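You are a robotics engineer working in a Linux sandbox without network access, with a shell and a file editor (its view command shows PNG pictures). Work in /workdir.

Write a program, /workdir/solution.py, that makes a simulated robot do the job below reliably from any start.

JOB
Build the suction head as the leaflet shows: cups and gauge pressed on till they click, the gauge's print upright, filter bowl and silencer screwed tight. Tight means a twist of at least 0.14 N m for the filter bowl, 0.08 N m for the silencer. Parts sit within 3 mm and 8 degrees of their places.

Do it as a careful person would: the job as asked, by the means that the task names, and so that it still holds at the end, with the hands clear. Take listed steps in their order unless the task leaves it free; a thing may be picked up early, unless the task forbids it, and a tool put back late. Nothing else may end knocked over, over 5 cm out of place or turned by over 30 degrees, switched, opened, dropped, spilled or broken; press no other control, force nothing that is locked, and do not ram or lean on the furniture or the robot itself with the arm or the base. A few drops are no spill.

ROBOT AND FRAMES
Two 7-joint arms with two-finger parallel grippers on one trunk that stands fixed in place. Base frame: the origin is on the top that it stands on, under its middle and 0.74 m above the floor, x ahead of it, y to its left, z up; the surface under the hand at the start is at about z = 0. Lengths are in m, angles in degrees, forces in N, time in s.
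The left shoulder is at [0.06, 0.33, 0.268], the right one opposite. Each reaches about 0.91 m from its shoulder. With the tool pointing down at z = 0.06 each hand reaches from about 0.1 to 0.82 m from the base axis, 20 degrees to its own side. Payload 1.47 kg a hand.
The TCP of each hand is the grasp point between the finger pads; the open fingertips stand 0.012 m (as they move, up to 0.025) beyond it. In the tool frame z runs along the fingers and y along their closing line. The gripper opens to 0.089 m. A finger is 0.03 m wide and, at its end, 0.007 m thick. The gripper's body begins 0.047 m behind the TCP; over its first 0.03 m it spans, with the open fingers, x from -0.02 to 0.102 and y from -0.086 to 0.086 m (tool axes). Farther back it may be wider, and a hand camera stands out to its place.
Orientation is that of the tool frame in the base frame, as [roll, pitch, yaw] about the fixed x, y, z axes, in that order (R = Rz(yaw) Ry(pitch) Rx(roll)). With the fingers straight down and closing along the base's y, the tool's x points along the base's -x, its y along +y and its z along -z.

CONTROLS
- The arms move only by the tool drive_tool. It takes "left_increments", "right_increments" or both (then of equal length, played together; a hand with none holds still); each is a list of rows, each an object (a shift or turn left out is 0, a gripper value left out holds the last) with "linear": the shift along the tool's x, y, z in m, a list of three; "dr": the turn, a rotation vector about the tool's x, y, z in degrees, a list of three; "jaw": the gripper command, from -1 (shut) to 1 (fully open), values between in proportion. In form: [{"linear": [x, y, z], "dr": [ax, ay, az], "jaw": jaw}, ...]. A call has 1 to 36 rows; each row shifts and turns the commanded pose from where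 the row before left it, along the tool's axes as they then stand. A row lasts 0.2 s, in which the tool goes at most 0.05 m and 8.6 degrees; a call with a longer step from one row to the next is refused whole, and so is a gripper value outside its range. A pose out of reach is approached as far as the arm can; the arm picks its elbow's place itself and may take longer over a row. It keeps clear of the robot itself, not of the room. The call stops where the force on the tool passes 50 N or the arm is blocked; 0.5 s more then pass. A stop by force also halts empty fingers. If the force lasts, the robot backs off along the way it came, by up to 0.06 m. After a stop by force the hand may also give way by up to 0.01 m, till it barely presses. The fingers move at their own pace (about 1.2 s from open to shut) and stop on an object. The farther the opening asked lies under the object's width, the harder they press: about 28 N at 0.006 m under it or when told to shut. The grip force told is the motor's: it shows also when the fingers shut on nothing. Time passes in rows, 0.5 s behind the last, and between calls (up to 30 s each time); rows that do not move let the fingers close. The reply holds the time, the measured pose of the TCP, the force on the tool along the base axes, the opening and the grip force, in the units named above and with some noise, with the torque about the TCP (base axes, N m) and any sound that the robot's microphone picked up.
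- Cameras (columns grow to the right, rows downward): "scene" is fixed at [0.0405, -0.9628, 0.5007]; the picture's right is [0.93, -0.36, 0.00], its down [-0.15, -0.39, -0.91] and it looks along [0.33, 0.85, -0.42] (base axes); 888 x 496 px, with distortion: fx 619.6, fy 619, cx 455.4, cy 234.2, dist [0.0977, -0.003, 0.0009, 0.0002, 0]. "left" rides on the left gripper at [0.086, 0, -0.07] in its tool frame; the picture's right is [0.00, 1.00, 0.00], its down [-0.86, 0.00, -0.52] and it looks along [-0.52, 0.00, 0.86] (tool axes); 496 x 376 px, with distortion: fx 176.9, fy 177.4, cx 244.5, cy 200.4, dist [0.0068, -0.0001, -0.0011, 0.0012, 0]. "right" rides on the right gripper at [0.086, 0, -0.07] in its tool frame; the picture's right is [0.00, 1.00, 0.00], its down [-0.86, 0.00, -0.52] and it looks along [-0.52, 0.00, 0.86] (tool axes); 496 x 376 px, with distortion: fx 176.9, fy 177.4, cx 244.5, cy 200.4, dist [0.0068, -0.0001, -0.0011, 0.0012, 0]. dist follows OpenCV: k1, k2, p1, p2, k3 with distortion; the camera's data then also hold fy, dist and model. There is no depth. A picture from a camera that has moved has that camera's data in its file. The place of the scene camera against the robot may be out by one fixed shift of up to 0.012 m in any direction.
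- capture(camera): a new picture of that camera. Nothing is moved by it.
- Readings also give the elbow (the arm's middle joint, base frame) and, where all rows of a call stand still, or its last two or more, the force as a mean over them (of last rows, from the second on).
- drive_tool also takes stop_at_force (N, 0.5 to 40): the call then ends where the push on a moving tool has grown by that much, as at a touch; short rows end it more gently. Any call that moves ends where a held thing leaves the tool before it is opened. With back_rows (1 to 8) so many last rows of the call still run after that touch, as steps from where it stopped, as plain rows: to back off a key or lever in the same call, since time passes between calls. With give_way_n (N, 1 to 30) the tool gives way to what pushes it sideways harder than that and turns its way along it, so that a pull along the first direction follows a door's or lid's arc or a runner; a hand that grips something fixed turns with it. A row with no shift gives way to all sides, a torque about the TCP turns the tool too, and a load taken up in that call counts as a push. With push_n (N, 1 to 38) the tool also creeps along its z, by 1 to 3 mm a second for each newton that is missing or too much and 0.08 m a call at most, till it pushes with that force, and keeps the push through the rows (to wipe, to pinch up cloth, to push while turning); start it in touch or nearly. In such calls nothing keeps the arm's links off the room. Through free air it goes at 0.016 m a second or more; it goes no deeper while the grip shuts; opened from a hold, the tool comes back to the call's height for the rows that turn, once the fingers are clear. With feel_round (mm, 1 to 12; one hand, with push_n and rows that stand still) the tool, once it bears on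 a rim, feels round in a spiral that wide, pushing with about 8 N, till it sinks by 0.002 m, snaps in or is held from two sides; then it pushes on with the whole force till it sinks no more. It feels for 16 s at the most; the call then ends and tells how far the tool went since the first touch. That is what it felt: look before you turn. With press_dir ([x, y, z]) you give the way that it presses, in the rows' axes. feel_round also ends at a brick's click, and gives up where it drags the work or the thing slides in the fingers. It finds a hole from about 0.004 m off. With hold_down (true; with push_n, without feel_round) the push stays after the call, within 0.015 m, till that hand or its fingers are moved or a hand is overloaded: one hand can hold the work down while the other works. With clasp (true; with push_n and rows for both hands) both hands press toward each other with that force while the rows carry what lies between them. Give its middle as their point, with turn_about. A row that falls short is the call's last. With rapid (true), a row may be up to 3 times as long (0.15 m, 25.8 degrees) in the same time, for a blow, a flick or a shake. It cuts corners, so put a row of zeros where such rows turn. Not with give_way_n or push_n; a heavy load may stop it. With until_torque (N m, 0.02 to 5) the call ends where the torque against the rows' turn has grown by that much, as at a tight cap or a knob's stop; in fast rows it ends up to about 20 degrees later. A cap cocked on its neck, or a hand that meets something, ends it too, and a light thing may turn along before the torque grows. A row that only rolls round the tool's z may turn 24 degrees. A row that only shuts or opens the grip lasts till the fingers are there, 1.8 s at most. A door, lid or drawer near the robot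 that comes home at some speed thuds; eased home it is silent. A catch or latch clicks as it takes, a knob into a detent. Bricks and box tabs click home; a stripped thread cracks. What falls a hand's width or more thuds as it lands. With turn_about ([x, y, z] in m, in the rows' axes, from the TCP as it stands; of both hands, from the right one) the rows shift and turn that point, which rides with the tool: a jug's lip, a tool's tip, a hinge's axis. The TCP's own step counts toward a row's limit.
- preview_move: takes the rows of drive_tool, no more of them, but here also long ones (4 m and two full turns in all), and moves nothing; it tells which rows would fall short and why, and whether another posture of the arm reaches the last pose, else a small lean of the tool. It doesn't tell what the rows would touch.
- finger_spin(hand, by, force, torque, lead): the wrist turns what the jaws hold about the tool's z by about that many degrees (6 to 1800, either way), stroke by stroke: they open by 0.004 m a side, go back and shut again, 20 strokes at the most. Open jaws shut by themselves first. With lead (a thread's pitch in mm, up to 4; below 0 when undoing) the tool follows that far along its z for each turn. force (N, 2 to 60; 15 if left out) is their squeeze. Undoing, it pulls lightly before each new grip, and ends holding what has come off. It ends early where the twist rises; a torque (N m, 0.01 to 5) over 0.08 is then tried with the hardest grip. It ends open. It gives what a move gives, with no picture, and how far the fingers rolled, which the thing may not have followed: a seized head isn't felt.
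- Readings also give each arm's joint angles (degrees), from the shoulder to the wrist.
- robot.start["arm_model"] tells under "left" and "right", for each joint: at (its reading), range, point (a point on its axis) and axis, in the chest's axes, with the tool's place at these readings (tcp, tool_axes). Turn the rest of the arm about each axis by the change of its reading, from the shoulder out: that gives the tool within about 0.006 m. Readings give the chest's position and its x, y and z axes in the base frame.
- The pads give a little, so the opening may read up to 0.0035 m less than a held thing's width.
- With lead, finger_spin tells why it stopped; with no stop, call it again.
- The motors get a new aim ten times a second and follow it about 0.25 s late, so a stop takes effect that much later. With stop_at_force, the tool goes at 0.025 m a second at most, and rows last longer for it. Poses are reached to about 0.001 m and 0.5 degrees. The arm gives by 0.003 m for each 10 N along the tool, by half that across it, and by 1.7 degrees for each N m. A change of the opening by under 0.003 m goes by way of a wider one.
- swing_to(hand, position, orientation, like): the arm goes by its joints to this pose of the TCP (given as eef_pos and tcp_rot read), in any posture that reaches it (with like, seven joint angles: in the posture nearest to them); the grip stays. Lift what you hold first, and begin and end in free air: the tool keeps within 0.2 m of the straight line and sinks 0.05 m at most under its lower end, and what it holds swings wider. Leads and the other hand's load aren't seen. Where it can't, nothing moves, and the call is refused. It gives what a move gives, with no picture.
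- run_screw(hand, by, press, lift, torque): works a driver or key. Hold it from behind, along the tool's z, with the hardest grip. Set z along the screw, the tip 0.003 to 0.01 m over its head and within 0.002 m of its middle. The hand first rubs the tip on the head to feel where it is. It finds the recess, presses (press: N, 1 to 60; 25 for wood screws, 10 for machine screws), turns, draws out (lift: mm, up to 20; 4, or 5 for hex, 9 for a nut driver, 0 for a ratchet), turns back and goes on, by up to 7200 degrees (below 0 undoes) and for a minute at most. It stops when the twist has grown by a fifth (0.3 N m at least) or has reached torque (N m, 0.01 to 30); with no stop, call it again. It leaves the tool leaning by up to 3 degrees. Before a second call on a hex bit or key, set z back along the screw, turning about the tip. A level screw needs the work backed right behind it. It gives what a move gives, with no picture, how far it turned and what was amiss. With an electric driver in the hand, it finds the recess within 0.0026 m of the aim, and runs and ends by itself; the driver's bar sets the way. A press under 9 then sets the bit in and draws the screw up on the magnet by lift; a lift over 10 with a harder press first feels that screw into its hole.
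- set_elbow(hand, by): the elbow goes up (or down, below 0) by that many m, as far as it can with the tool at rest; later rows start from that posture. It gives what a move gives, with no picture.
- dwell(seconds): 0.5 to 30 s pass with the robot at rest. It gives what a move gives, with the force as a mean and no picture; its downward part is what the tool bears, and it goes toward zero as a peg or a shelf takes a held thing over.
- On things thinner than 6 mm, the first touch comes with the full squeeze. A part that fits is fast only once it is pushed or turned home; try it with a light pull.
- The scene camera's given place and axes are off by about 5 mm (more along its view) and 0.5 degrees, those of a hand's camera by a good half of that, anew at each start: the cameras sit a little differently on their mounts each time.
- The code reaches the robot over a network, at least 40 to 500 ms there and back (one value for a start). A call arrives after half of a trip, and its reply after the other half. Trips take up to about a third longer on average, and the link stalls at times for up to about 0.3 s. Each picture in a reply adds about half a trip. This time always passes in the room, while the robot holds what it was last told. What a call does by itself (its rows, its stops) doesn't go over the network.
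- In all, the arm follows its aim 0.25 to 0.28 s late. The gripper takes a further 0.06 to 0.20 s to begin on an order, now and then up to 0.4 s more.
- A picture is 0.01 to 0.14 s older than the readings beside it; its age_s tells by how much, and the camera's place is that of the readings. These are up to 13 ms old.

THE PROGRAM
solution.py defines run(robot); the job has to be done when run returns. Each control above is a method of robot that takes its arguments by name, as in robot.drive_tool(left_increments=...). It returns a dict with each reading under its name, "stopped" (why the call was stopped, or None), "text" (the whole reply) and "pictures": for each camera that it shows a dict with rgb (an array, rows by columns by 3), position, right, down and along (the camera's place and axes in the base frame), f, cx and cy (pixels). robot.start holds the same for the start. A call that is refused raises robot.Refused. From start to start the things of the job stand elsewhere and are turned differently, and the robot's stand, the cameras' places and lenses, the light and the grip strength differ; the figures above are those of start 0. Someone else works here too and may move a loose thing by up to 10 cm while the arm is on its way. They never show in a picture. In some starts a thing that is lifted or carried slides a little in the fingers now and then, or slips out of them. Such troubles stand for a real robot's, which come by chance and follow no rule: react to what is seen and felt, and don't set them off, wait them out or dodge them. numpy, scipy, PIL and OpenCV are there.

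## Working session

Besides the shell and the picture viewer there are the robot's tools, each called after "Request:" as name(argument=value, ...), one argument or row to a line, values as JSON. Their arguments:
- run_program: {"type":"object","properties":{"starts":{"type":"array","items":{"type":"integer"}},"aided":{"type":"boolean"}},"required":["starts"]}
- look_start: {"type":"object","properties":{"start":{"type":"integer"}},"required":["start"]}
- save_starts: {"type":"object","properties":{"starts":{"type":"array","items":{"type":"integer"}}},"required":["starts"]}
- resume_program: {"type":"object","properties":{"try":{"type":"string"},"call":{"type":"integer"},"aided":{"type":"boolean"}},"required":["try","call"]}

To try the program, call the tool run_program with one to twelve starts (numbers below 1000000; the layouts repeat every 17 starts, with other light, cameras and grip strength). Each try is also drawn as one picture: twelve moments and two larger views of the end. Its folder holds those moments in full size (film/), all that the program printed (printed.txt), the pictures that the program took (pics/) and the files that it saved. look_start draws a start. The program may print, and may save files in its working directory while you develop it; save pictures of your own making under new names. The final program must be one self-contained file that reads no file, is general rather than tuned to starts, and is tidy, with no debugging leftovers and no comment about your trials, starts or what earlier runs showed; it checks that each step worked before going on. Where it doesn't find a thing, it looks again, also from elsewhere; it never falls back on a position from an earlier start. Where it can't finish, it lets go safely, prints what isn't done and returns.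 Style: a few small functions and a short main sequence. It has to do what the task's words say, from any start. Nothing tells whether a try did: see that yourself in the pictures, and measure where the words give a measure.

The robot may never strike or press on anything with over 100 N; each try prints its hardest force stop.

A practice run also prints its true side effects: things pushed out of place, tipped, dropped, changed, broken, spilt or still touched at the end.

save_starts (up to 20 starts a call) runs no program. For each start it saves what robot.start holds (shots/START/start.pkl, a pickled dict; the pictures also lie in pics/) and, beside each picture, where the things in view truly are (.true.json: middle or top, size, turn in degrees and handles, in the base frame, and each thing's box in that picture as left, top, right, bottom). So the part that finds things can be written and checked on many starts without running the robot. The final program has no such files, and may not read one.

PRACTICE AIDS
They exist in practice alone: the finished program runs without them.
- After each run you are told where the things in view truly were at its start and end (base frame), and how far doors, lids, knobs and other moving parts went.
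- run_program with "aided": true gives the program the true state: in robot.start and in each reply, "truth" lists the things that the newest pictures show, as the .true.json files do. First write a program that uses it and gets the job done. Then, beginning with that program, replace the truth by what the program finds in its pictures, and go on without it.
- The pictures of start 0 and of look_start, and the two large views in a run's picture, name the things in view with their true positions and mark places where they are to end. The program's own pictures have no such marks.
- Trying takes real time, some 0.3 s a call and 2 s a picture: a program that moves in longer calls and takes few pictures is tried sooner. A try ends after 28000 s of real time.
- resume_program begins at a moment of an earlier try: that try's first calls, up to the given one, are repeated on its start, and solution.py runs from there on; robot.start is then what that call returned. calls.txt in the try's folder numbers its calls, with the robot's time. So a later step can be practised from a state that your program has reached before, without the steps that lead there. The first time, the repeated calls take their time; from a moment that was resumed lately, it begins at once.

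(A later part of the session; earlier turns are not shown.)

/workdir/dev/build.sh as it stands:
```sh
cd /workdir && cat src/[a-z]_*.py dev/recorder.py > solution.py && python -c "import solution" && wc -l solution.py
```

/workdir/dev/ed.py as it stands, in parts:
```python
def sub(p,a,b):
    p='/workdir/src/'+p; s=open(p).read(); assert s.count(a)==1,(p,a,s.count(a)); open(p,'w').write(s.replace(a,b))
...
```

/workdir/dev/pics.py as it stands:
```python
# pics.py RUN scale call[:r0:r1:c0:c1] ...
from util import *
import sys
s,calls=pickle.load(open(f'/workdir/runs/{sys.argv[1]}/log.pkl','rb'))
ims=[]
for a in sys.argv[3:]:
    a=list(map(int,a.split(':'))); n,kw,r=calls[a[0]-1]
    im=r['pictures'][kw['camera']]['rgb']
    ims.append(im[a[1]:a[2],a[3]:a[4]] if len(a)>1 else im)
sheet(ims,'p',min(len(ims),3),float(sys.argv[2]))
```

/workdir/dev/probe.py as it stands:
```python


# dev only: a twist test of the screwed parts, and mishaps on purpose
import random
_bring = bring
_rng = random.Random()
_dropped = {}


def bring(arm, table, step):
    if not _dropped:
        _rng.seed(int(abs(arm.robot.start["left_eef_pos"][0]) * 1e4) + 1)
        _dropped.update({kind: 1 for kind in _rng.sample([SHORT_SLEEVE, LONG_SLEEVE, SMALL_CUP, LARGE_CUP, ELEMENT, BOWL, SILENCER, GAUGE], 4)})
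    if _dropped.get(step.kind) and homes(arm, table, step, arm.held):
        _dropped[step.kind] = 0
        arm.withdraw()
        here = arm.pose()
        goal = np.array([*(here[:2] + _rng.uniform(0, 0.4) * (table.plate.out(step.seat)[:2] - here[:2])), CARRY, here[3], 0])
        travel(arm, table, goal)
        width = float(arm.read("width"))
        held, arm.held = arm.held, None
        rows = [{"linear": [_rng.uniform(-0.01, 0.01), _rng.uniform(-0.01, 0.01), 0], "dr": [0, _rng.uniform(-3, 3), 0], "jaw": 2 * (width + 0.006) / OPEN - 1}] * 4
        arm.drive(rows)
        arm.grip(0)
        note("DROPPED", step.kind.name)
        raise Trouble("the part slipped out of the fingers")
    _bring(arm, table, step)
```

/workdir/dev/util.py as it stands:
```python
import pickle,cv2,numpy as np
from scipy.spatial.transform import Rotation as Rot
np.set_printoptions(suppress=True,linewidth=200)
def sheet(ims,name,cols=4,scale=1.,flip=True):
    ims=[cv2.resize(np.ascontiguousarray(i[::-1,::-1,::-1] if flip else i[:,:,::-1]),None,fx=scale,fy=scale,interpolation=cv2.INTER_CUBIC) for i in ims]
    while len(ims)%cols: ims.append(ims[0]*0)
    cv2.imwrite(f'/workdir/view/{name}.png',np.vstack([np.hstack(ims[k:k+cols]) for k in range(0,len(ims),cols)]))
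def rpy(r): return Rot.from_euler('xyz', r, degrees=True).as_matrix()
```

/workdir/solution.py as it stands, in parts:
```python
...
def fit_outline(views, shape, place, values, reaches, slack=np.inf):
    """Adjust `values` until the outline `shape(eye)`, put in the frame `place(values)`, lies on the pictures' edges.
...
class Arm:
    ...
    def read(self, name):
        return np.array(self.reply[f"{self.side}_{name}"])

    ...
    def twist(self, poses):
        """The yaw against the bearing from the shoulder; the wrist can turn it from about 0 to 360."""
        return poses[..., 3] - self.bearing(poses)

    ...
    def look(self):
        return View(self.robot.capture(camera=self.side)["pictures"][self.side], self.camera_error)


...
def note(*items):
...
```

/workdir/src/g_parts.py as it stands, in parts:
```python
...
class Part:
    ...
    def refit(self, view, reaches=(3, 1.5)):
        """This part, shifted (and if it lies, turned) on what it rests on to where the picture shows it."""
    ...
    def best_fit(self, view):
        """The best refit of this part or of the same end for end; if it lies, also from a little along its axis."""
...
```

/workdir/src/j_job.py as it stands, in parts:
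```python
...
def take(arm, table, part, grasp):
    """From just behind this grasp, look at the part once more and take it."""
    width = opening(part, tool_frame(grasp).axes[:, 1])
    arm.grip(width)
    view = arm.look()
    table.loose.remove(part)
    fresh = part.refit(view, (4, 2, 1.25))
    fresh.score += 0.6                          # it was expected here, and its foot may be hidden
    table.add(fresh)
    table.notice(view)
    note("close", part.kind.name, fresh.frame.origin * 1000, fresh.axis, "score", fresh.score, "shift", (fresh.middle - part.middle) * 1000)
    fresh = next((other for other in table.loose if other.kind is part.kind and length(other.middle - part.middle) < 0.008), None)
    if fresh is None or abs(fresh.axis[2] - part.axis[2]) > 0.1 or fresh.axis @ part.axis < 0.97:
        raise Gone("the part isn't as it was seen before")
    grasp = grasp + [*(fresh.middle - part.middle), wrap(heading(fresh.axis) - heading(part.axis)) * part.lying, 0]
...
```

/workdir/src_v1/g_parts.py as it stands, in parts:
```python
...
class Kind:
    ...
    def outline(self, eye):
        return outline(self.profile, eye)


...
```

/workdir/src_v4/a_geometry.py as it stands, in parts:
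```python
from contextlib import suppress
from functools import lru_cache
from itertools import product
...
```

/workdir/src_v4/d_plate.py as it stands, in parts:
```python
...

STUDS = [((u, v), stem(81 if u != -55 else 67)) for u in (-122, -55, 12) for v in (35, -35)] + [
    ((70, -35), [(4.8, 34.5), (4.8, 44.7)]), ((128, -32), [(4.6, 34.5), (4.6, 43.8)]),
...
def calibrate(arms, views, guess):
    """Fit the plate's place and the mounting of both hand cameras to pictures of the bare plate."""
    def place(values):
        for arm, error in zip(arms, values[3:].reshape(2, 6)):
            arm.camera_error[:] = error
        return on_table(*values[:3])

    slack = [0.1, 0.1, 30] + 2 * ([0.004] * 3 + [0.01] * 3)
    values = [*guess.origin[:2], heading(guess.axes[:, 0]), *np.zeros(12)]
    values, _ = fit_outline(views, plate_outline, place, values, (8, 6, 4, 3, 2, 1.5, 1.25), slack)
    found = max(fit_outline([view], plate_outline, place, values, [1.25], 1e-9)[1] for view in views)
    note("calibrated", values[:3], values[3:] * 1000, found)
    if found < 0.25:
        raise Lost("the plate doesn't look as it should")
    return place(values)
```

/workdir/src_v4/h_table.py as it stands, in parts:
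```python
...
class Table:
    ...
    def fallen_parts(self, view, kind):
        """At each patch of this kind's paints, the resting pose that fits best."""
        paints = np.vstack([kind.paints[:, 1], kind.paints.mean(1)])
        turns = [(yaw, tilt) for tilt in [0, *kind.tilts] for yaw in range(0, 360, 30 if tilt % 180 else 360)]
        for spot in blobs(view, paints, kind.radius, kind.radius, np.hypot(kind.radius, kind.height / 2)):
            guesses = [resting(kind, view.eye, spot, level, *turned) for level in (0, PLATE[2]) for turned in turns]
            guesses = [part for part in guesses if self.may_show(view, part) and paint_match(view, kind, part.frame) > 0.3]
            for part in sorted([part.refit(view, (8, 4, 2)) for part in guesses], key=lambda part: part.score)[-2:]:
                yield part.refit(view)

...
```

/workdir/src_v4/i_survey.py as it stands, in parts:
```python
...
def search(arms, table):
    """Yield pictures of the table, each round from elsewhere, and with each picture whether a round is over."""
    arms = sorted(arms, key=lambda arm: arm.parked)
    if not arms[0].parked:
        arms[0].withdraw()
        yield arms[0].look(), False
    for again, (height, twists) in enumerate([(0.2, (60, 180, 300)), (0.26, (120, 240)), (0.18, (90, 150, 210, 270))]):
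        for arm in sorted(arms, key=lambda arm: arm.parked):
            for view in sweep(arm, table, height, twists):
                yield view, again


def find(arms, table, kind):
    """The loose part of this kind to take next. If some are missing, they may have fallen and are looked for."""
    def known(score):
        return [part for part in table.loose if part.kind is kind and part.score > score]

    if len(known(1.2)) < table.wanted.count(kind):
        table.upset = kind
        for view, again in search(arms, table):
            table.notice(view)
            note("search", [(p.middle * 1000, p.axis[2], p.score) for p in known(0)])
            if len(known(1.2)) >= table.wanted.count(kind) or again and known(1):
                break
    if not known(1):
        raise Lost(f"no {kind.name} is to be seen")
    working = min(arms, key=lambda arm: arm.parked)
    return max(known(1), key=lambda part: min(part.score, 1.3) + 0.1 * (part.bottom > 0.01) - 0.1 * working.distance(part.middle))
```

```bash
cd /workdir/dev && python - <<'E'
from ed import *
sub('j_job.py','fresh = part.refit(view, (4, 2, 1.25))','fresh = part.best_fit(view)')
sub('h_table.py','''key=lambda part: part.score)[-2:]:
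                yield part.refit(view)''','''key=lambda part: part.score)[-2:]:
                yield part.best_fit(view)''')
E
cd .. && sh dev/build.sh; python dev/joints.py 023_start2015 205 213 | cut -c1-200; python dev/joints.py 023_start2009 403 427 | cut -c1-200; python - <<'E'
import pickle,numpy as np,glob,re
for run,ks in (('023_start2015',(209,210,211,212,221,222,223,224)),('023_start2009',(406,407,408,415,416,417)),('023_start2012',(266,267,268,269))):
    s,c=pickle.load(open(f'runs/{run}/log.pkl','rb'))
    for k in ks:
        n,kw,r=c[k-1]; side='left' if 'left_increments' in kw else 'right'
        rows=kw[side+'_increments']
        print(run,k,{a:b for a,b in kw.items() if 'incr' not in a},len(rows),np.round(sum(np.array(x.get('linear',[0,0,0])) for x in rows)*1000,1),r[side+'_eef_pos'],r[side+'_contact_force'],r.get(side+'_mean force'),r[side+'_ft_torque'],r[side+'_width'])
offs=[]
for f in glob.glob('runs/02[23]*/notes.txt'):
    for l in open(f):
        m=re.search(r'grasp .* off \[(.*?)\]',l)
        if m: offs.append(list(map(float,m.group(1).split(','))))
o=np.array(offs); h=np.hypot(o[:,0],o[:,1]); print(len(o),np.percentile(h,[50,90,97,99,100]).round(2),np.percentile(o[:,2],[1,50,99]))
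E
```

```text
1271 solution.py
206 drive left 1 [0.1675, 0.1056, 0.104] [-179.7, 0.1, -4.3] [41, -38, 28, 169, 22, 48, 44]  
208 drive left 1 [0.1673, 0.105, 0.0653] [179.9, -0.1, -4.4] [40, -29, 31, 172, 25, 36, 44]  
209 drive left 1 [0.1706, 0.1056, 0.0652] [179.9, 0.4, -3.9] [40, -28, 30, 171, 24, 36, 43]  
210 drive left 1 [0.1688, 0.106, 0.065] [-179.8, -0.2, -4.6] [40, -29, 31, 172, 24, 36, 43]  
211 drive left 1 [0.1711, 0.1052, 0.0315] [179.8, -0.3, -4.1] [38, -18, 33, 172, 24, 24, 44]  
212 drive left 1 [0.1723, 0.1056, 0.0318] [179.6, 0.0, -4.1] [38, -18, 33, 172, 24, 24, 43]  
213 drive left 4 [0.1703, 0.1061, 0.1748] [-180.0, 0.1, -4.1] [39, -47, 24, 161, 19, 65, 43]  
404 drive right 1 [0.4725, -0.2727, 0.1108] [179.9, -0.1, -36.9] [-17, 0, 25, 138, 0, 42, 45]  
406 drive right 1 [0.472, -0.2723, 0.0692] [179.9, 0.1, -36.9] [-16, 6, 24, 139, -5, 35, 48]  
407 drive right 1 [0.4723, -0.2716, 0.0682] [-180.0, 0.1, -36.9] [-16, 7, 24, 139, -5, 35, 48]  
408 drive right 1 [0.4695, -0.2686, 0.0319] [-180.0, 0.1, -37.0] [-15, 12, 22, 140, -10, 28, 52]  
409 drive right 4 [0.4717, -0.2661, 0.1773] [-179.7, -0.3, -36.9] [-16, -7, 24, 133, 4, 53, 43]  
411 preview right 32 every row is in reach
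412 drive right 30 [0.4719, -0.2721, 0.1087] [-179.7, -0.1, 143.1] [-3, 1, 12, 138, 0, 42, -135]  
413 drive right 1 [0.4714, -0.2721, 0.1082] [-179.7, -0.1, 143.0] [-3, 1, 12, 138, 0, 42, -135]  
415 drive right 1 [0.4728, -0.2722, 0.0678] [179.8, -0.2, 143.0] [-4, 6, 11, 140, -2, 34, -134]  
416 drive right 1 [0.4749, -0.271, 0.0357] [-179.9, 0.2, 143.1] [-8, 12, 16, 140, -7, 29, -130]  
417 drive right 1 [0.4751, -0.2709, 0.036] [-180.0, 0.2, 143.4] [-8, 12, 16, 140, -7, 29, -130]  
418 drive right 4 [0.4729, -0.2685, 0.1723] [-180.0, 0.2, 143.4] [-9, -6, 17, 133, 2, 53, -136]  
419 preview right 33 every row is in reach
420 drive right 31 [0.3314, -0.0393, 0.0986] [180.0, 0.1, -46.8] [-34, -9, 82, 142, 14, 40, 84]  
421 drive right 1 [0.3348, -0.0399, 0.0841] [-180.0, 0.1, -46.7] [-50, -8, 98, 142, 14, 38, 83]  
422 drive right 1 [0.3334, -0.038, 0.0847] [-180.0, 0.1, -46.7] [-50, -8, 98, 142, 14, 38, 83]  
424 drive right 4 [0.3334, -0.0382, 0.0789] [180.0, -0.2, -46.6] [-54, -10, 102, 142, 16, 37, 82] stopped in row 3 (right hand): the force on the tool changed by as much as was asked; the commanded po
425 drive right 5 [0.3336, -0.0377, 0.079] [179.8, -0.1, -46.6] [-54, -10, 102, 142, 16, 37, 81]  
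426 drive right 5 [0.3341, -0.039, 0.0679] [-179.8, 2.1, -45.8] [-61, -12, 108, 142, 23, 36, 74]  
023_start2015 209 {} 1 [ 1.7 -0.5  0.3] [0.1706, 0.1056, 0.0652] [0.4, -0.6, 0.0] None [0.02, 0.01, 0.03] 0.0501
023_start2015 210 {} 1 [-1.5  0.4  0.2] [0.1688, 0.106, 0.065] [0.0, 0.5, 0.4] None [0.01, 0.02, -0.02] 0.0501
023_start2015 211 {'stop_at_force': 8} 1 [ 0.2  0.8 35. ] [0.1711, 0.1052, 0.0315] [0.1, 0.5, -0.9] None [0.0, -0.01, 0.0] 0.0501
023_start2015 212 {} 1 [0 0 0] [0.1723, 0.1056, 0.0318] [-0.5, -0.8, 1.3] [-0.4, -0.24, 0.43] [-0.01, 0.02, 0.03] 0.0376
023_start2015 221 {'push_n': 4} 5 [0 0 0] [0.4041, 0.2566, 0.1123] [-1.0, -0.1, 2.5] [-2.0, 0.29, 3.98] [0.01, 0.03, 0.02] 0.0376
023_start2015 222 {'push_n': 8, 'feel_round': 3} 5 [0 0 0] [0.4047, 0.2567, 0.1037] [0.6, -0.1, 1.3] [-1.4, 0.49, 6.75] [-0.01, -0.01, 0.0] 0.0376
023_start2015 223 {'push_n': 13} 5 [0 0 0] [0.4053, 0.2565, 0.1033] [-3.6, -0.7, 11.6] [-4.35, -1.06, 11.6] [-0.02, 0.09, -0.02] 0.0376
023_start2015 224 {'stop_at_force': np.float64(15.6)} 4 [-0.   0.1 -8.5] [0.4049, 0.2563, 0.1069] [-0.2, -0.6, -0.9] None [-0.01, -0.03, 0.01] 0.0376
023_start2009 406 {} 1 [-1.2 -1.3 41.8] [0.472, -0.2723, 0.0692] [0.6, 0.5, 0.0] None [0.0, -0.03, -0.03] 0.0514
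023_start2009 407 {} 1 [-0.5 -1.2  0.2] [0.4723, -0.2716, 0.0682] [0.0, -0.2, -0.1] None [-0.01, 0.02, 0.03] 0.0514
023_start2009 408 {'stop_at_force': 8} 1 [-0.3 -0.5 34.2] [0.4695, -0.2686, 0.0319] [0.1, -0.9, 0.2] None [0.0, 0.0, -0.01] 0.0514
023_start2009 415 {} 1 [-0.2  1.6 39.2] [0.4728, -0.2722, 0.0678] [0.1, -0.1, 0.3] None [-0.05, 0.01, -0.03] 0.0514
023_start2009 416 {'stop_at_force': 8} 1 [ 0.9  0.5 33.8] [0.4749, -0.271, 0.0357] [0.3, -0.7, -0.2] None [-0.03, 0.0, -0.02] 0.0514
023_start2009 417 {} 1 [0 0 0] [0.4751, -0.2709, 0.036] [0.4, 0.0, 0.4] [-0.17, 0.26, -0.06] [0.0, 0.01, -0.01] 0.0391
023_start2012 266 {'push_n': 4} 5 [0 0 0] [0.2358, 0.0501, 0.1097] [-1.1, -1.7, 4.4] [-0.63, -1.52, 3.92] [-0.02, 0.02, -0.03] 0.0374
023_start2012 267 {'push_n': 8, 'feel_round': 3} 5 [0 0 0] [0.2369, 0.0534, 0.1007] [-0.3, -0.3, 1.3] [-0.7, -1.11, 6.33] [-0.01, 0.01, 0.01] 0.0374
023_start2012 268 {'push_n': 13} 5 [0 0 0] [0.2375, 0.0537, 0.1004] [-3.1, -5.3, 12.9] [-2.57, -4.56, 12.2] [-0.05, 0.02, 0.0] 0.0374
023_start2012 269 {'stop_at_force': np.float64(16.9)} 4 [ 0.   0.  -8.9] [0.2367, 0.0536, 0.1028] [1.6, -0.6, -1.3] None [0.02, -0.06, -0.01] 0.0374
331 [0.91 1.94 2.49 2.88 3.27] [-2.17   0.     2.056]
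```

```bash
cd /workdir/dev && python pics.py 023_start2012 1.6 416 419
```

```text
(no output)
```

View /workdir/view/p.png

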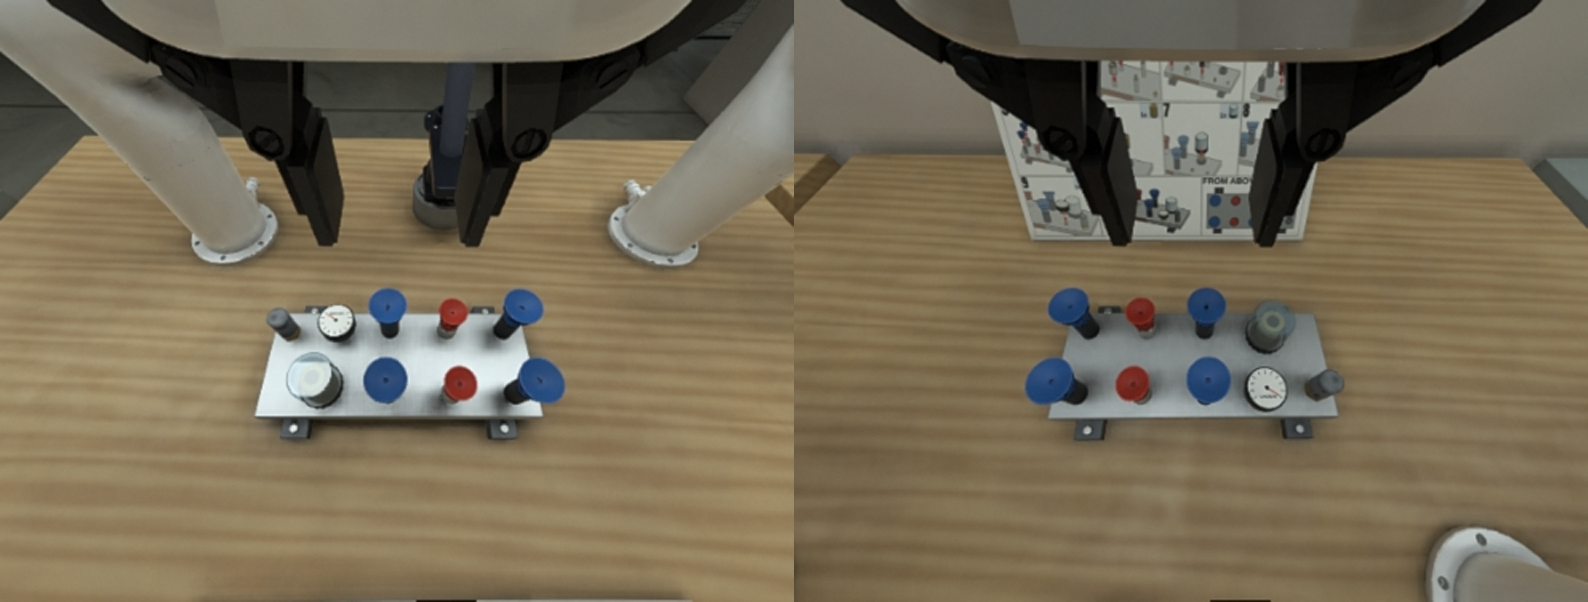

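```bash
cd /workdir/dev && python - <<'E'
from ed import *
sub('a_geometry.py','from contextlib import suppress\n','''"""Build the suction head in the leaflet's order: sleeves, cups, filter element and bowl, silencer, gauge.

The hand cameras find the plate and the parts by fitting their outlines to the pictures. Each part is looked at from
close by, taken, lowered over its stud by feel, and pressed till it clicks or screwed till the wrist measures the twist.
A part that has been moved or has fallen is looked for and set upright, and its step is begun again.
"""
from contextlib import suppress
''')
sub('d_plate.py','''    found = max(fit_outline([view], plate_outline, place, values, [1.25], 1e-9)[1] for view in views)
    note("calibrated", values[:3], values[3:] * 1000, found)
    if found < 0.25:
''','''    found = [fit_outline([view], plate_outline, place, values, [1.25], slack=1e-9)[1] for view in views]
    note("calibrated", values[:3], values[3:] * 1000, max(found))
    if max(found) < 0.25:                       # not even the picture that shows it best agrees with the fit
''')
sub('i_survey.py','''"""Yield pictures of the table, each round from elsewhere, and with each picture whether a round is over."""''',
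 '''"""Yield pictures of the table in three rounds, each from other places, and with each picture its round."""''')
sub('i_survey.py','yield arms[0].look(), False','yield arms[0].look(), 0')
sub('i_survey.py','for again, (height, twists) in','for round_number, (height, twists) in')
sub('i_survey.py','yield view, again','yield view, round_number')
sub('i_survey.py','for view, again in search(arms, table):','for view, round_number in search(arms, table):')
sub('i_survey.py','or again and known(1):','or round_number > 0 and known(1):')
sub('d_plate.py','''STUDS = [((u, v)''','''# Each stud's place on the plate and its profile (mm): six for the cups, then those of gauge, silencer and filter.
STUDS = [((u, v)''')
E
cat > final.sh <<'E'
cd /workdir && cat src/[a-z]_*.py | grep -v -E '^\s*note\(' > solution.py && python -c "import solution" && wc -l solution.py && grep -c "note" solution.py
E
sh final.sh; cd ..; python -m pyflakes solution.py 2>&1 | head; awk 'length>135' solution.py | cut -c1-160; tail -c 300 solution.py; grep -n -i -E "trial|start[^\"]|debug|todo|run [0-9]" solution.py
```

```text
1216 solution.py
0
python3.13: No module named pyflakes
        values, found = fit_outline([view], lambda eye: outline(self.kind.profile, eye), place, np.zeros(3), reaches, [0.005, 0.005, 17])
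 show in their places: {unseen}" if unseen else "The suction head is built.")
    except (Lost, robot.Refused) as reason:
        print(f"Stopped: {reason}. Not mounted:", ", ".join(kind.name for kind in table.wanted) if table else "all parts")
        if table:
            clear_hands(arms, table)
248:        def gaps(trial):
249:            moved = place(trial)
254:        values = least_squares(lambda trial: np.append(gaps(trial) * weights, (trial - first) / slack), values,
309:        self.robot, self.side, self.reply, self.heard = robot, side, robot.start, ""
310:        model = robot.start["arm_model"][side]
311:        self.shoulder, self.shoulder_height = np.array(model["point"][0][:2]), robot.start["chest position"][2]
463:    start, end = upright(here), upright(goal)
464:    twists = arm.twist(start), arm.twist(end)
465:    count = min(int(max(length(end[:2] - start[:2]) / 0.04, np.ptp(twists) / 7, abs(end - start)[3] / 7)) + 2, 28)
466:    way = np.linspace(start, end, count)
643:    trials = grid(*[np.arange(-4, 5) * 0.6] * 2, np.arange(360)).reshape(-1, 3)
644:    turns = Rotation.from_rotvec(np.outer(np.radians(trials[:, 2]), -UP)).as_matrix()
647:        return sample(ink, view.project(frame.out((marks @ turns + trials[:, None] * [1, 1, 0]) * MM + UP * GAUGE.height))).sum(1)
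649:    return wrap(trials[np.argmax(darkness(inked) - darkness(blank)), 2])
785:            start, goal = arm.pose(), np.array([0.36, 0.6 * arm.shoulder[1], 0.38, twist, 0])
786:            arm.move(*np.linspace([*start[:2], goal[2], start[3], 0], goal, 8))
```

```bash
cd /workdir/dev && python - <<'E'
from ed import *
sub('g_parts.py','''        values, found = fit_outline([view], lambda eye: outline(self.kind.profile, eye), place, np.zeros(3), reaches, [0.005, 0.005, 17])
''','''        values, found = fit_outline([view], partial(outline, self.kind.profile), place, np.zeros(3), reaches, [0.005, 0.005, 17])
''')
sub('a_geometry.py','from functools import lru_cache','from functools import lru_cache, partial')
E
sh final.sh; cd ..; python - <<'E'
import ast,re,collections
s=open('solution.py').read(); t=ast.parse(s)
names=collections.Counter(re.findall(r'[A-Za-z_]\w*',s))
defs=[n.name for n in ast.walk(t) if isinstance(n,(ast.FunctionDef,ast.ClassDef))]+[x.id for n in t.body if isinstance(n,ast.Assign) for x in ast.walk(n) if isinstance(x,ast.Name) and isinstance(x.ctx,ast.Store)]
print('unused',[d for d in defs if names[d]<2])
for f in ast.walk(t):
    if isinstance(f,ast.FunctionDef):
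        st={x.id for x in ast.walk(f) if isinstance(x,ast.Name) and isinstance(x.ctx,ast.Store)}|{a.arg for a in f.args.args}
        ld={x.id for x in ast.walk(f) if isinstance(x,ast.Name) and isinstance(x.ctx,ast.Load)}
        if st-ld-{'_','self'}: print(f.name,st-ld-{'_','self'})
print(max((f.end_lineno-f.lineno,f.name) for f in ast.walk(t) if isinstance(f,ast.FunctionDef)))
E
cp solution.py final_candidate.py; cat src/[a-z]_*.py dev/probe.py dev/recorder.py > solution.py; python -c "import solution"; rm -f runs/020*/log.pkl; df -h /workdir | tail -1
```

```text
1216 solution.py
0
unused ['run']
(27, 'take')
/dev/vda        252G  3.7G   78G   5% /
```

Request:
run_program(
  starts=[3001,3002,3004,3006,3008,3010,3013,3014],
  aided=true,
)

```text
start 3001: the program ran to its end; ended at 1305 s after 654 calls; force stops 0; side effects: none; picture: runs/024_start3001/film.png
truly, at the start (base frame, m): long spacer sleeve middle [0.268, 0.209, 0.019], turned 161.0 degrees; long spacer sleeve middle [0.276, 0.417, 0.019], turned 160.0 degrees; short spacer sleeve middle [0.475, 0.358, 0.012], turned 146.0 degrees; short spacer sleeve middle [0.266, 0.046, 0.012], turned 23.0 degrees; long spacer sleeve middle [0.338, 0.376, 0.019], turned 87.0 degrees; long spacer sleeve middle [0.266, 0.317, 0.019], turned 115.0 degrees; filter element middle [0.477, 0.074, 0.017], turned -3.0 degrees; large suction cup middle [0.17, 0.105, 0.015], turned 130.0 degrees; large suction cup middle [0.383, -0.291, 0.015], turned -170.0 degrees; large suction cup middle [0.417, -0.211, 0.015], turned 77.0 degrees; small suction cup middle [0.512, -0.052, 0.015], turned 163.0 degrees; small suction cup middle [0.497, -0.182, 0.015], turned 45.0 degrees; filter bowl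 middle [0.607, 0.34, 0.026], turned 165.0 degrees; silencer middle [0.268, -0.206, 0.023], turned -42.0 degrees; vacuum gauge middle [0.425, -0.132, 0.015], turned -93.0 degrees; leaflet middle [0.656, 0.066, 0.133], turned -90.0 degrees
truly, at the end (base frame, m): long spacer sleeve middle [0.405, 0.252, 0.053], turned 149.0 degrees; long spacer sleeve middle [0.334, 0.118, 0.053], turned 113.0 degrees; short spacer sleeve middle [0.335, 0.185, 0.046], turned 98.0 degrees; short spacer sleeve middle [0.405, 0.185, 0.046], turned -13.0 degrees; long spacer sleeve middle [0.405, 0.118, 0.053], turned -2.0 degrees; long spacer sleeve middle [0.336, 0.252, 0.053], turned -158.0 degrees; filter element middle [0.398, 0.048, 0.061], turned 17.0 degrees; large suction cup middle [0.405, 0.252, 0.087], turned -73.0 degrees; large suction cup middle [0.335, 0.118, 0.087], turned -59.0 degrees; large suction cup middle [0.335, 0.252, 0.087], turned 107.0 degrees; large suction cup middle [0.405, 0.118, 0.087], turned 117.0 degrees; small suction cup middle [0.405, 0.185, 0.073], turned -165.0 degrees; small suction cup middle [0.335, 0.185, 0.073], turned 127.0 degrees; filter bowl middle [0.398, 0.048, 0.061], turned 54.0 degrees; silencer middle [0.338, 0.002, 0.057], turned 70.0 degrees; vacuum gauge middle [0.335, 0.06, 0.049], turned -91.0 degrees
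The suction head is built.

start 3002: the program ran to its end; ended at 1051 s after 464 calls; force stops 0; side effects: none; picture: runs/024_start3002/film.png
truly, at the start (base frame, m): long spacer sleeve middle [0.252, 0.107, 0.019], turned -140.0 degrees; long spacer sleeve middle [0.26, -0.117, 0.019], turned 50.0 degrees; short spacer sleeve middle [0.235, 0.023, 0.012], turned 156.0 degrees; short spacer sleeve middle [0.113, 0.124, 0.012], turned 75.0 degrees; long spacer sleeve middle [0.333, 0.181, 0.019], turned -49.0 degrees; long spacer sleeve middle [0.307, 0.285, 0.019], turned -71.0 degrees; filter element middle [0.18, 0.164, 0.017], turned 176.0 degrees; large suction cup middle [0.176, -0.253, 0.015], turned -91.0 degrees; large suction cup middle [0.453, -0.113, 0.015], turned -19.0 degrees; large suction cup middle [0.451, -0.239, 0.015], turned -88.0 degrees; large suction cup middle [0.504, -0.18, 0.015], turned 91.0 degrees; small suction cup middle [0.508, -0.398, 0.015], turned 147.0 degrees; small suction cup middle [0.363, -0.264, 0.015], turned -2.0 degrees; filter bowl middle [0.396, 0.14, 0.026], turned -41.0 degrees; silencer middle [0.47, -0.549, 0.023], turned -133.0 degrees; vacuum gauge middle [0.288, -0.235, 0.015], turned -8.0 degrees
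truly, at the end (base frame, m): long spacer sleeve middle [0.335, 0.052, 0.053], turned -138.0 degrees; long spacer sleeve middle [0.405, 0.053, 0.053], turned 49.0 degrees; short spacer sleeve middle [0.405, -0.014, 0.046], turned 163.0 degrees; short spacer sleeve middle [0.335, -0.015, 0.046], turned 5.0 degrees; long spacer sleeve middle [0.405, -0.082, 0.053], turned -60.0 degrees; long spacer sleeve middle [0.335, -0.082, 0.053], turned -35.0 degrees; filter element middle [0.398, -0.152, 0.061], turned -178.0 degrees; large suction cup middle [0.405, 0.052, 0.087], turned -84.0 degrees; large suction cup middle [0.405, -0.082, 0.087], turned -13.0 degrees; large suction cup middle [0.335, 0.052, 0.087], turned -1.0 degrees; large suction cup middle [0.335, -0.082, 0.087], turned 115.0 degrees; small suction cup middle [0.405, -0.015, 0.073], turned -117.0 degrees; small suction cup middle [0.335, -0.015, 0.073], turned -160.0 degrees; filter bowl middle [0.398, -0.152, 0.061], turned 142.0 degrees; silencer middle [0.338, -0.198, 0.057], turned -100.0 degrees; vacuum gauge middle [0.335, -0.14, 0.049], turned -89.0 degrees
The suction head is built.

start 3004: the program ran to its end; ended at 1013 s after 501 calls; force stops 0; side effects: none; picture: runs/024_start3004/film.png
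truly, at the start (base frame, m): long spacer sleeve middle [0.248, 0.066, 0.019], turned -39.0 degrees; long spacer sleeve middle [0.291, -0.079, 0.019], turned -90.0 degrees; short spacer sleeve middle [0.496, 0.239, 0.012], turned -67.0 degrees; short spacer sleeve middle [0.545, 0.247, 0.012], turned 105.0 degrees; long spacer sleeve middle [0.357, 0.221, 0.019], turned -153.0 degrees; long spacer sleeve middle [0.376, 0.173, 0.019], turned -163.0 degrees; filter element middle [0.486, 0.074, 0.017], turned -167.0 degrees; large suction cup middle [0.347, -0.403, 0.015], turned -173.0 degrees; large suction cup middle [0.119, -0.45, 0.015], turned -72.0 degrees; large suction cup middle [0.21, -0.123, 0.015], turned -115.0 degrees; large suction cup middle [0.429, -0.318, 0.015], turned -170.0 degrees; small suction cup middle [0.476, -0.161, 0.015], turned 14.0 degrees; small suction cup middle [0.164, -0.271, 0.015], turned -79.0 degrees; filter bowl middle [0.256, 0.332, 0.026], turned -60.0 degrees; silencer middle [0.213, -0.434, 0.023], turned 109.0 degrees; vacuum gauge middle [0.34, -0.305, 0.015], turned -159.0 degrees
truly, at the end (base frame, m): long spacer sleeve middle [0.334, 0.052, 0.053], turned -15.0 degrees; long spacer sleeve middle [0.335, -0.082, 0.053], turned -56.0 degrees; short spacer sleeve middle [0.406, -0.015, 0.046], turned -132.0 degrees; short spacer sleeve middle [0.335, -0.015, 0.046], turned 62.0 degrees; long spacer sleeve middle [0.404, 0.052, 0.053], turned 157.0 degrees; long spacer sleeve middle [0.406, -0.082, 0.053], turned -156.0 degrees; filter element middle [0.398, -0.152, 0.061], turned -166.0 degrees; large suction cup middle [0.335, -0.082, 0.087], turned -162.0 degrees; large suction cup middle [0.405, -0.082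, 0.087], turned 102.0 degrees; large suction cup middle [0.405, 0.052, 0.087], turned -38.0 degrees; large suction cup middle [0.335, 0.052, 0.087], turned -49.0 degrees; small suction cup middle [0.405, -0.015, 0.073], turned 3.0 degrees; small suction cup middle [0.335, -0.015, 0.073], turned -126.0 degrees; filter bowl middle [0.398, -0.152, 0.061], turned 58.0 degrees; silencer middle [0.338, -0.198, 0.057], turned -147.0 degrees; vacuum gauge middle [0.335, -0.14, 0.049], turned -91.0 degrees
The suction head is built.

start 3006: the program ran to its end; ended at 1220 s after 562 calls; force stops 0; side effects: none; picture: runs/024_start3006/film.png
truly, at the start (base frame, m): long spacer sleeve middle [0.196, 0.345, 0.019], turned 116.0 degrees; long spacer sleeve middle [0.346, 0.256, 0.019], turned 45.0 degrees; short spacer sleeve middle [0.327, 0.352, 0.012], turned -115.0 degrees; short spacer sleeve middle [0.472, 0.087, 0.012], turned 38.0 degrees; long spacer sleeve middle [0.372, 0.33, 0.019], turned -11.0 degrees; long spacer sleeve middle [0.499, 0.269, 0.019], turned -66.0 degrees; filter element middle [0.286, 0.26, 0.017], turned 33.0 degrees; large suction cup middle [0.256, 0.095, 0.015], turned -18.0 degrees; large suction cup middle [0.178, -0.035, 0.015], turned -1.0 degrees; large suction cup middle [0.231, -0.35, 0.015], turned -146.0 degrees; large suction cup middle [0.48, -0.126, 0.015], turned 33.0 degrees; small suction cup middle [0.205, -0.124, 0.015], turned 53.0 degrees; small suction cup middle [0.388, -0.246, 0.015], turned -118.0 degrees; filter bowl middle [0.43, 0.206, 0.026], turned -1.0 degrees; silencer middle [0.21, -0.27, 0.023], turned -120.0 degrees; vacuum gauge middle [0.449, -0.193, 0.015], turned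 67.0 degrees
truly, at the end (base frame, m): long spacer sleeve middle [0.405, 0.152, 0.053], turned -68.0 degrees; long spacer sleeve middle [0.335, 0.152, 0.053], turned 42.0 degrees; short spacer sleeve middle [0.335, 0.085, 0.046], turned 166.0 degrees; short spacer sleeve middle [0.405, 0.085, 0.046], turned 86.0 degrees; long spacer sleeve middle [0.405, 0.018, 0.053], turned -100.0 degrees; long spacer sleeve middle [0.335, 0.019, 0.053], turned -139.0 degrees; filter element middle [0.398, -0.052, 0.061], turned 39.0 degrees; large suction cup middle [0.405, 0.018, 0.087], turned -53.0 degrees; large suction cup middle [0.405, 0.152, 0.087], turned -61.0 degrees; large suction cup middle [0.335, 0.018, 0.087], turned -129.0 degrees; large suction cup middle [0.335, 0.152, 0.087], turned 20.0 degrees; small suction cup middle [0.335, 0.085, 0.073], turned -75.0 degrees; small suction cup middle [0.405, 0.085, 0.073], turned -36.0 degrees; filter bowl middle [0.398, -0.052, 0.061], turned 163.0 degrees; silencer middle [0.338, -0.098, 0.057], turned -95.0 degrees; vacuum gauge middle [0.335, -0.04, 0.049], turned -90.0 degrees
The suction head is built.

start 3008: the program ran to its end; ended at 1062 s after 531 calls; force stops 0; side effects: none; picture: runs/024_start3008/film.png
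truly, at the start (base frame, m): long spacer sleeve middle [0.503, 0.324, 0.019], turned -76.0 degrees; long spacer sleeve middle [0.212, 0.432, 0.019], turned 70.0 degrees; short spacer sleeve middle [0.492, 0.421, 0.012], turned -55.0 degrees; short spacer sleeve middle [0.333, 0.385, 0.012], turned -155.0 degrees; long spacer sleeve middle [0.206, 0.389, 0.019], turned 69.0 degrees; long spacer sleeve middle [0.438, 0.314, 0.019], turned 111.0 degrees; filter element middle [0.392, 0.206, 0.017], turned -52.0 degrees; large suction cup middle [0.266, -0.042, 0.015], turned -26.0 degrees; large suction cup middle [0.256, -0.161, 0.015], turned -18.0 degrees; large suction cup middle [0.589, -0.327, 0.015], turned 86.0 degrees; large suction cup middle [0.242, -0.284, 0.015], turned 45.0 degrees; small suction cup middle [0.517, -0.087, 0.015], turned 87.0 degrees; small suction cup middle [0.271, -0.358, 0.015], turned 6.0 degrees; filter bowl middle [0.588, 0.337, 0.026], turned -103.0 degrees; silencer middle [0.518, 0.126, 0.023], turned 8.0 degrees; vacuum gauge middle [0.145, -0.004, 0.015], turned 52.0 degrees
truly, at the end (base frame, m): long spacer sleeve middle [0.334, 0.018, 0.053], turned 174.0 degrees; long spacer sleeve middle [0.404, 0.152, 0.053], turned -26.0 degrees; short spacer sleeve middle [0.334, 0.085, 0.046], turned -48.0 degrees; short spacer sleeve middle [0.405, 0.086, 0.046], turned 114.0 degrees; long spacer sleeve middle [0.335, 0.153, 0.053], turned 87.0 degrees; long spacer sleeve middle [0.405, 0.018, 0.053], turned 27.0 degrees; filter element middle [0.398, -0.052, 0.061], turned -154.0 degrees; large suction cup middle [0.405, 0.018, 0.087], turned -20.0 degrees; large suction cup middle [0.405, 0.152, 0.087], turned 55.0 degrees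; large suction cup middle [0.335, 0.018, 0.087], turned 155.0 degrees; large suction cup middle [0.335, 0.152, 0.087], turned 152.0 degrees; small suction cup middle [0.405, 0.085, 0.073], turned 101.0 degrees; small suction cup middle [0.335, 0.085, 0.073], turned 11.0 degrees; filter bowl middle [0.398, -0.052, 0.061], turned -148.0 degrees; silencer middle [0.338, -0.098, 0.057], turned -34.0 degrees; vacuum gauge middle [0.335, -0.04, 0.049], turned -91.0 degrees
The suction head is built.

start 3010: the program ran to its end; ended at 1521 s after 731 calls; force stops 0; side effects: none; picture: runs/024_start3010/film.png
truly, at the start (base frame, m): long spacer sleeve middle [0.321, 0.472, 0.019], turned -87.0 degrees; long spacer sleeve middle [0.522, 0.005, 0.019], turned 177.0 degrees; short spacer sleeve middle [0.165, 0.425, 0.012], turned 158.0 degrees; short spacer sleeve middle [0.197, -0.022, 0.012], turned 4.0 degrees; long spacer sleeve middle [0.406, 0.426, 0.019], turned 159.0 degrees; long spacer sleeve middle [0.223, 0.142, 0.019], turned 132.0 degrees; filter element middle [0.487, 0.083, 0.017], turned 135.0 degrees; large suction cup middle [0.518, -0.256, 0.015], turned -118.0 degrees; large suction cup middle [0.204, -0.091, 0.015], turned 89.0 degrees; large suction cup middle [0.477, -0.131, 0.015], turned 93.0 degrees; large suction cup middle [0.197, -0.44, 0.015], turned -178.0 degrees; small suction cup middle [0.406, -0.275, 0.015], turned 136.0 degrees; small suction cup middle [0.454, -0.4, 0.015], turned -19.0 degrees; filter bowl middle [0.331, 0.226, 0.026], turned -179.0 degrees; silencer middle [0.455, 0.007, 0.023], turned 14.0 degrees; vacuum gauge middle [0.383, -0.436, 0.015], turned -160.0 degrees
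truly, at the end (base frame, m): long spacer sleeve middle [0.405, 0.152, 0.053], turned -105.0 degrees; long spacer sleeve middle [0.405, 0.018, 0.053], turned 158.0 degrees; short spacer sleeve middle [0.335, 0.086, 0.046], turned 75.0 degrees; short spacer sleeve middle [0.405, 0.085, 0.046], turned 19.0 degrees; long spacer sleeve middle [0.335, 0.152, 0.053], turned 64.0 degrees; long spacer sleeve middle [0.334, 0.018, 0.053], turned -18.0 degrees; filter element middle [0.398, -0.052, 0.061], turned 39.0 degrees; large suction cup middle [0.335, 0.018, 0.087], turned -59.0 degrees; large suction cup middle [0.335, 0.152, 0.087], turned 15.0 degrees; large suction cup middle [0.405, 0.018, 0.087], turned 128.0 degrees; large suction cup middle [0.405, 0.152, 0.087], turned -21.0 degrees; small suction cup middle [0.405, 0.085, 0.073], turned -121.0 degrees; small suction cup middle [0.335, 0.085, 0.073], turned 47.0 degrees; filter bowl middle [0.398, -0.052, 0.061], turned -166.0 degrees; silencer middle [0.338, -0.098, 0.057], turned -3.0 degrees; vacuum gauge middle [0.335, -0.04, 0.049], turned -90.0 degrees
The suction head is built.

start 3013: the program ran to its end; ended at 1524 s after 662 calls; force stops 0; side effects: none; picture: runs/024_start3013/film.png
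truly, at the start (base frame, m): long spacer sleeve middle [0.07, 0.207, 0.019], turned 159.0 degrees; long spacer sleeve middle [0.183, 0.065, 0.019], turned 179.0 degrees; short spacer sleeve middle [0.163, 0.186, 0.012], turned -50.0 degrees; short spacer sleeve middle [0.058, 0.123, 0.012], turned -109.0 degrees; long spacer sleeve middle [0.288, 0.269, 0.019], turned 97.0 degrees; long spacer sleeve middle [0.427, 0.057, 0.019], turned -120.0 degrees; filter element middle [0.282, -0.188, 0.017], turned -128.0 degrees; large suction cup middle [0.732, -0.246, 0.015], turned 52.0 degrees; large suction cup middle [0.431, -0.337, 0.015], turned -112.0 degrees; large suction cup middle [0.45, -0.435, 0.015], turned 179.0 degrees; large suction cup middle [0.652, -0.408, 0.015], turned -17.0 degrees; small suction cup middle [0.5, -0.277, 0.015], turned 49.0 degrees; small suction cup middle [0.648, -0.163, 0.015], turned -32.0 degrees; filter bowl middle [0.214, 0.123, 0.026], turned 72.0 degrees; silencer middle [0.445, -0.025, 0.023], turned 26.0 degrees; vacuum gauge middle [0.558, -0.137, 0.015], turned -27.0 degrees
truly, at the end (base frame, m): long spacer sleeve middle [0.415, -0.055, 0.053], turned 165.0 degrees; long spacer sleeve middle [0.271, -0.01, 0.053], turned -157.0 degrees; short spacer sleeve middle [0.368, -0.007, 0.046], turned 11.0 degrees; short spacer sleeve middle [0.318, -0.056, 0.046], turned -115.0 degrees; long spacer sleeve middle [0.32, 0.04, 0.053], turned 61.0 degrees; long spacer sleeve middle [0.366, -0.104, 0.053], turned -167.0 degrees; filter element middle [0.459, -0.109, 0.061], turned 33.0 degrees; large suction cup middle [0.366, -0.104, 0.087], turned 141.0 degrees; large suction cup middle [0.32, 0.04, 0.087], turned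 -116.0 degrees; large suction cup middle [0.271, -0.009, 0.087], turned -48.0 degrees; large suction cup middle [0.415, -0.054, 0.087], turned 73.0 degrees; small suction cup middle [0.318, -0.057, 0.073], turned -14.0 degrees; small suction cup middle [0.368, -0.007, 0.073], turned -1.0 degrees; filter bowl middle [0.46, -0.109, 0.061], turned -32.0 degrees; silencer middle [0.45, -0.184, 0.057], turned 23.0 degrees; vacuum gauge middle [0.407, -0.145, 0.049], turned -46.0 degrees
The suction head is built.

start 3014: the program ran to its end; ended at 1395 s after 666 calls; force stops 0; side effects: none; picture: runs/024_start3014/film.png
truly, at the start (base frame, m): long spacer sleeve middle [0.43, 0.177, 0.019], turned 69.0 degrees; long spacer sleeve middle [0.349, 0.344, 0.019], turned -37.0 degrees; short spacer sleeve middle [0.275, 0.278, 0.012], turned -148.0 degrees; short spacer sleeve middle [0.153, 0.092, 0.012], turned 50.0 degrees; long spacer sleeve middle [0.219, 0.269, 0.019], turned -88.0 degrees; long spacer sleeve middle [0.358, 0.221, 0.019], turned -26.0 degrees; large suction cup middle [0.072, 0.114, 0.015], turned -31.0 degrees; large suction cup middle [0.103, -0.144, 0.015], turned 82.0 degrees; large suction cup middle [0.385, 0.09, 0.015], turned 104.0 degrees; large suction cup middle [0.269, -0.285, 0.015], turned 99.0 degrees; small suction cup middle [0.242, -0.128, 0.015], turned -27.0 degrees; small suction cup middle [0.396, -0.021, 0.015], turned -93.0 degrees; filter bowl middle [0.105, 0.42, 0.026], turned -142.0 degrees; silencer middle [0.152, -0.192, 0.023], turned 73.0 degrees; vacuum gauge middle [0.443, -0.236, 0.015], turned -89.0 degrees; leaflet middle [0.564, 0.066, 0.133], turned -91.0 degrees
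truly, at the end (base frame, m): long spacer sleeve middle [0.305, 0.068, 0.053], turned 89.0 degrees; short spacer sleeve middle [0.235, 0.135, 0.046], turned 96.0 degrees; short spacer sleeve middle [0.305, 0.135, 0.046], turned 35.0 degrees; long spacer sleeve middle [0.305, 0.202, 0.053], turned 142.0 degrees; long spacer sleeve middle [0.235, 0.202, 0.053], turned -30.0 degrees; filter element middle [0.297, -0.002, 0.061], turned -41.0 degrees; large suction cup middle [0.305, 0.202, 0.087], turned 58.0 degrees; large suction cup middle [0.305, 0.068, 0.087], turned 119.0 degrees; large suction cup middle [0.235, 0.202, 0.087], turned 134.0 degrees; large suction cup middle [0.235, 0.068, 0.087], turned 129.0 degrees; small suction cup middle [0.235, 0.135, 0.073], turned 39.0 degrees; small suction cup middle [0.305, 0.135, 0.073], turned -101.0 degrees; filter bowl middle [0.298, -0.002, 0.061], turned 144.0 degrees; silencer middle [0.238, -0.048, 0.057], turned -19.0 degrees; vacuum gauge middle [0.235, 0.01, 0.049], turned -90.0 degrees; leaflet middle [0.564, 0.066, 0.133], turned -91.0 degrees
The suction head is built.
```

```bash
cd /workdir && python dev/brief.py 024 | sed -E 's/(TIGHT|LOOSE) \[[^]A-Z]*\]?/\1/g' | cut -c1-420; for r in runs/024_*; do python - "$r" <<'E'
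import pickle,sys,re
start,calls=pickle.load(open(sys.argv[1]+'/log.pkl','rb'))
t=[c[2].get('text','') for c in calls]
print(sys.argv[1],'leant',[i+1 for i,x in enumerate(t) if 'leant' in x],'snaps',sum(c[2].get('heard','').count('snap') for c in calls if c[2].get('heard')))
if '3014' in sys.argv[1]:
    for c in calls[-6:]:
        if 'truth' in c[2] and c[0]=='capture': print([ (x.get('name'),x.get('middle')) for x in c[2]['truth'] if 'long' in str(x.get('name'))] or c[2]['truth'][:2])
E
done
```

```text
024_start3001 
  99 long sleeve: SLIP@112 lie90 regrasp@125 aside180/0 lie90 regrasp@140 aside0/0 
  198 long sleeve: MISS@207 
  262 large cup: SLIP@274 lie180 regrasp@282 aside90/-1 search*3 lie71 NOROOM@300 lie71 regrasp@309 aside90/-0 lie71 regrasp@326 aside0/1 REACH@353 REACH@359 REACH@366 REACH@372 REACH@378 REACH@385 REACH@391 REACH@397 
  418 large cup: regrasp@425 aside0/-0 
  505 filter bowl: SLIP@520 lie90 regrasp@528 aside0/3 TIGHT 
  560 silencer: SLIP@573 lie90 regrasp@585 aside90/-0 lie90 regrasp@601 aside0/2 TIGHT
024_start3002 
  161 small cup: SLIP@173 lie80 regrasp@184 aside0/1 
  225 large cup: regrasp@232 aside0/2 SLIP@252 
  325 filter element: SLIP@340 
  358 filter bowl: TIGHT 
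  384 silencer: SLIP@396 LOOSETIGHT
024_start3004 
  65 short sleeve: SLIP@82 
  183 small cup: regrasp@191 aside0/-0 SLIP@213 lie80 regrasp@221 aside0/8 
  299 large cup: regrasp@307 aside0/-0 
  349 filter element: SLIP@362 
  379 filter bowl: regrasp@389 aside0/-0 TIGHT 
  421 silencer: regrasp@429 aside0/2 TIGHT 
  463 gauge: SLIP@476
024_start3006 
  62 short sleeve: SLIP@74 
  119 long sleeve: regrasp@126 aside0/-0 
  202 small cup: SLIP@215 lie80 regrasp@225 SLIP@230 search*9 
  277 small cup: lie80 regrasp@285 aside0/2 
  310 large cup: regrasp@318 aside0/-0 SLIP@338 
  355 large cup: lie71 regrasp@363 aside0/1 
  423 filter element: SLIP@435 
  451 filter bowl: TIGHT 
  476 silencer: regrasp@483 aside0/-0 LOOSETIGHT
024_start3008 
  101 long sleeve: regrasp@109 aside0/-0 regrasp@123 aside0/-0 
  198 small cup: SLIP@211 
  248 large cup: regrasp@256 aside0/-0 
  332 filter element: SLIP@344 CHANGED@352 search*8 
  392 filter bowl: SLIP@406 lie90 regrasp@415 aside0/2 TIGHT 
  451 silencer: TIGHT
  489 gauge: SLIP@503
024_start3010 
  81 short sleeve: regrasp@91 aside0/-0 
  114 long sleeve: SLIP@126 
  144 long sleeve: lie90 regrasp@152 aside0/2 
  245 large cup: regrasp@254 aside0/-0 the part doesn't click home@280 aside0/-1 the part doesn't click home@302 aside0/-1 
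  328 large cup: MET@334 
  388 filter element: SLIP@401 lie90 regrasp@410 aside90/1 lie90 regrasp@425 aside0/-1 
  448 filter bowl: SLIP@461 search*9 lie180 regrasp@496 aside90/0 search*2 lie90 REACH@527 regrasp@553 aside0/3 LEFT@573 SLIP@574 search*2 lie90 regrasp@586 aside90/-0 lie90 regrasp@600 LEFT@604 SLIP@605 lie90 regrasp@614 aside0/3 TIGHT 
  648 silencer: SLIP@661 TIGHT
  704 gauge: dial -4.0
024_start3013 REACH@43 REACH@44 
  65 short sleeve: regrasp@75 aside0/1 regrasp@108 LEFT@110 SLIP@111 search*3 
  155 long sleeve: regrasp@163 aside0/0 SLIP@182 
  256 small cup: SLIP@271 search*7 lie80 regrasp@305 aside0/-1 
  362 large cup: the part doesn't go over its stud@378 aside0/-2 
  436 filter element: SLIP@450 lie90 regrasp@459 aside90/1 lie90 regrasp@474 aside0/0 
  500 filter bowl: SLIP@513 search*5 lie180 regrasp@533 aside90/-1 search*3 lie90 regrasp@557 aside0/2 TIGHT 
  589 silencer: TIGHT 
  615 gauge: dial 8.0 the gauge has turned in the fingers@632 aside0/1
024_start3014 
  85 short sleeve: MISS@97 regrasp@112 aside0/-0 
  133 long sleeve: regrasp@140 aside0/-0 
  278 large cup: regrasp@285 aside0/0 
  325 filter element: regrasp@332 aside0/-0 SLIP@351 search*2 lie90 regrasp@362 aside90/-0 lie90 regrasp@376 aside0/0 
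  398 filter bowl: regrasp@405 aside0/0 SLIP@424 search*2 lie90 regrasp@435 aside90/0 lie90 regrasp@449 aside0/2 TIGHT 
  483 silencer: regrasp@490 aside0/-0 SLIP@509 search*2 lie90 regrasp@522 aside90/0 lie90 regrasp@536 aside0/1 TIGHT 
  570 gauge: SLIP@582 lie180 regrasp@591 aside90/1 search*3 lie90 regrasp@616 aside0/0 regrasp@630 aside0/-0
runs/024_start3001 leant [] snaps 7
runs/024_start3002 leant [] snaps 7
runs/024_start3004 leant [] snaps 7
runs/024_start3006 leant [] snaps 7
runs/024_start3008 leant [] snaps 7
runs/024_start3010 leant [] snaps 7
runs/024_start3013 leant [] snaps 7
runs/024_start3014 leant [] snaps 7
[('long spacer sleeve', None), ('long spacer sleeve', None), ('long spacer sleeve', None), ('long spacer sleeve', None)]
[('long spacer sleeve', None), ('long spacer sleeve', None), ('long spacer sleeve', None), ('long spacer sleeve', None)]
```

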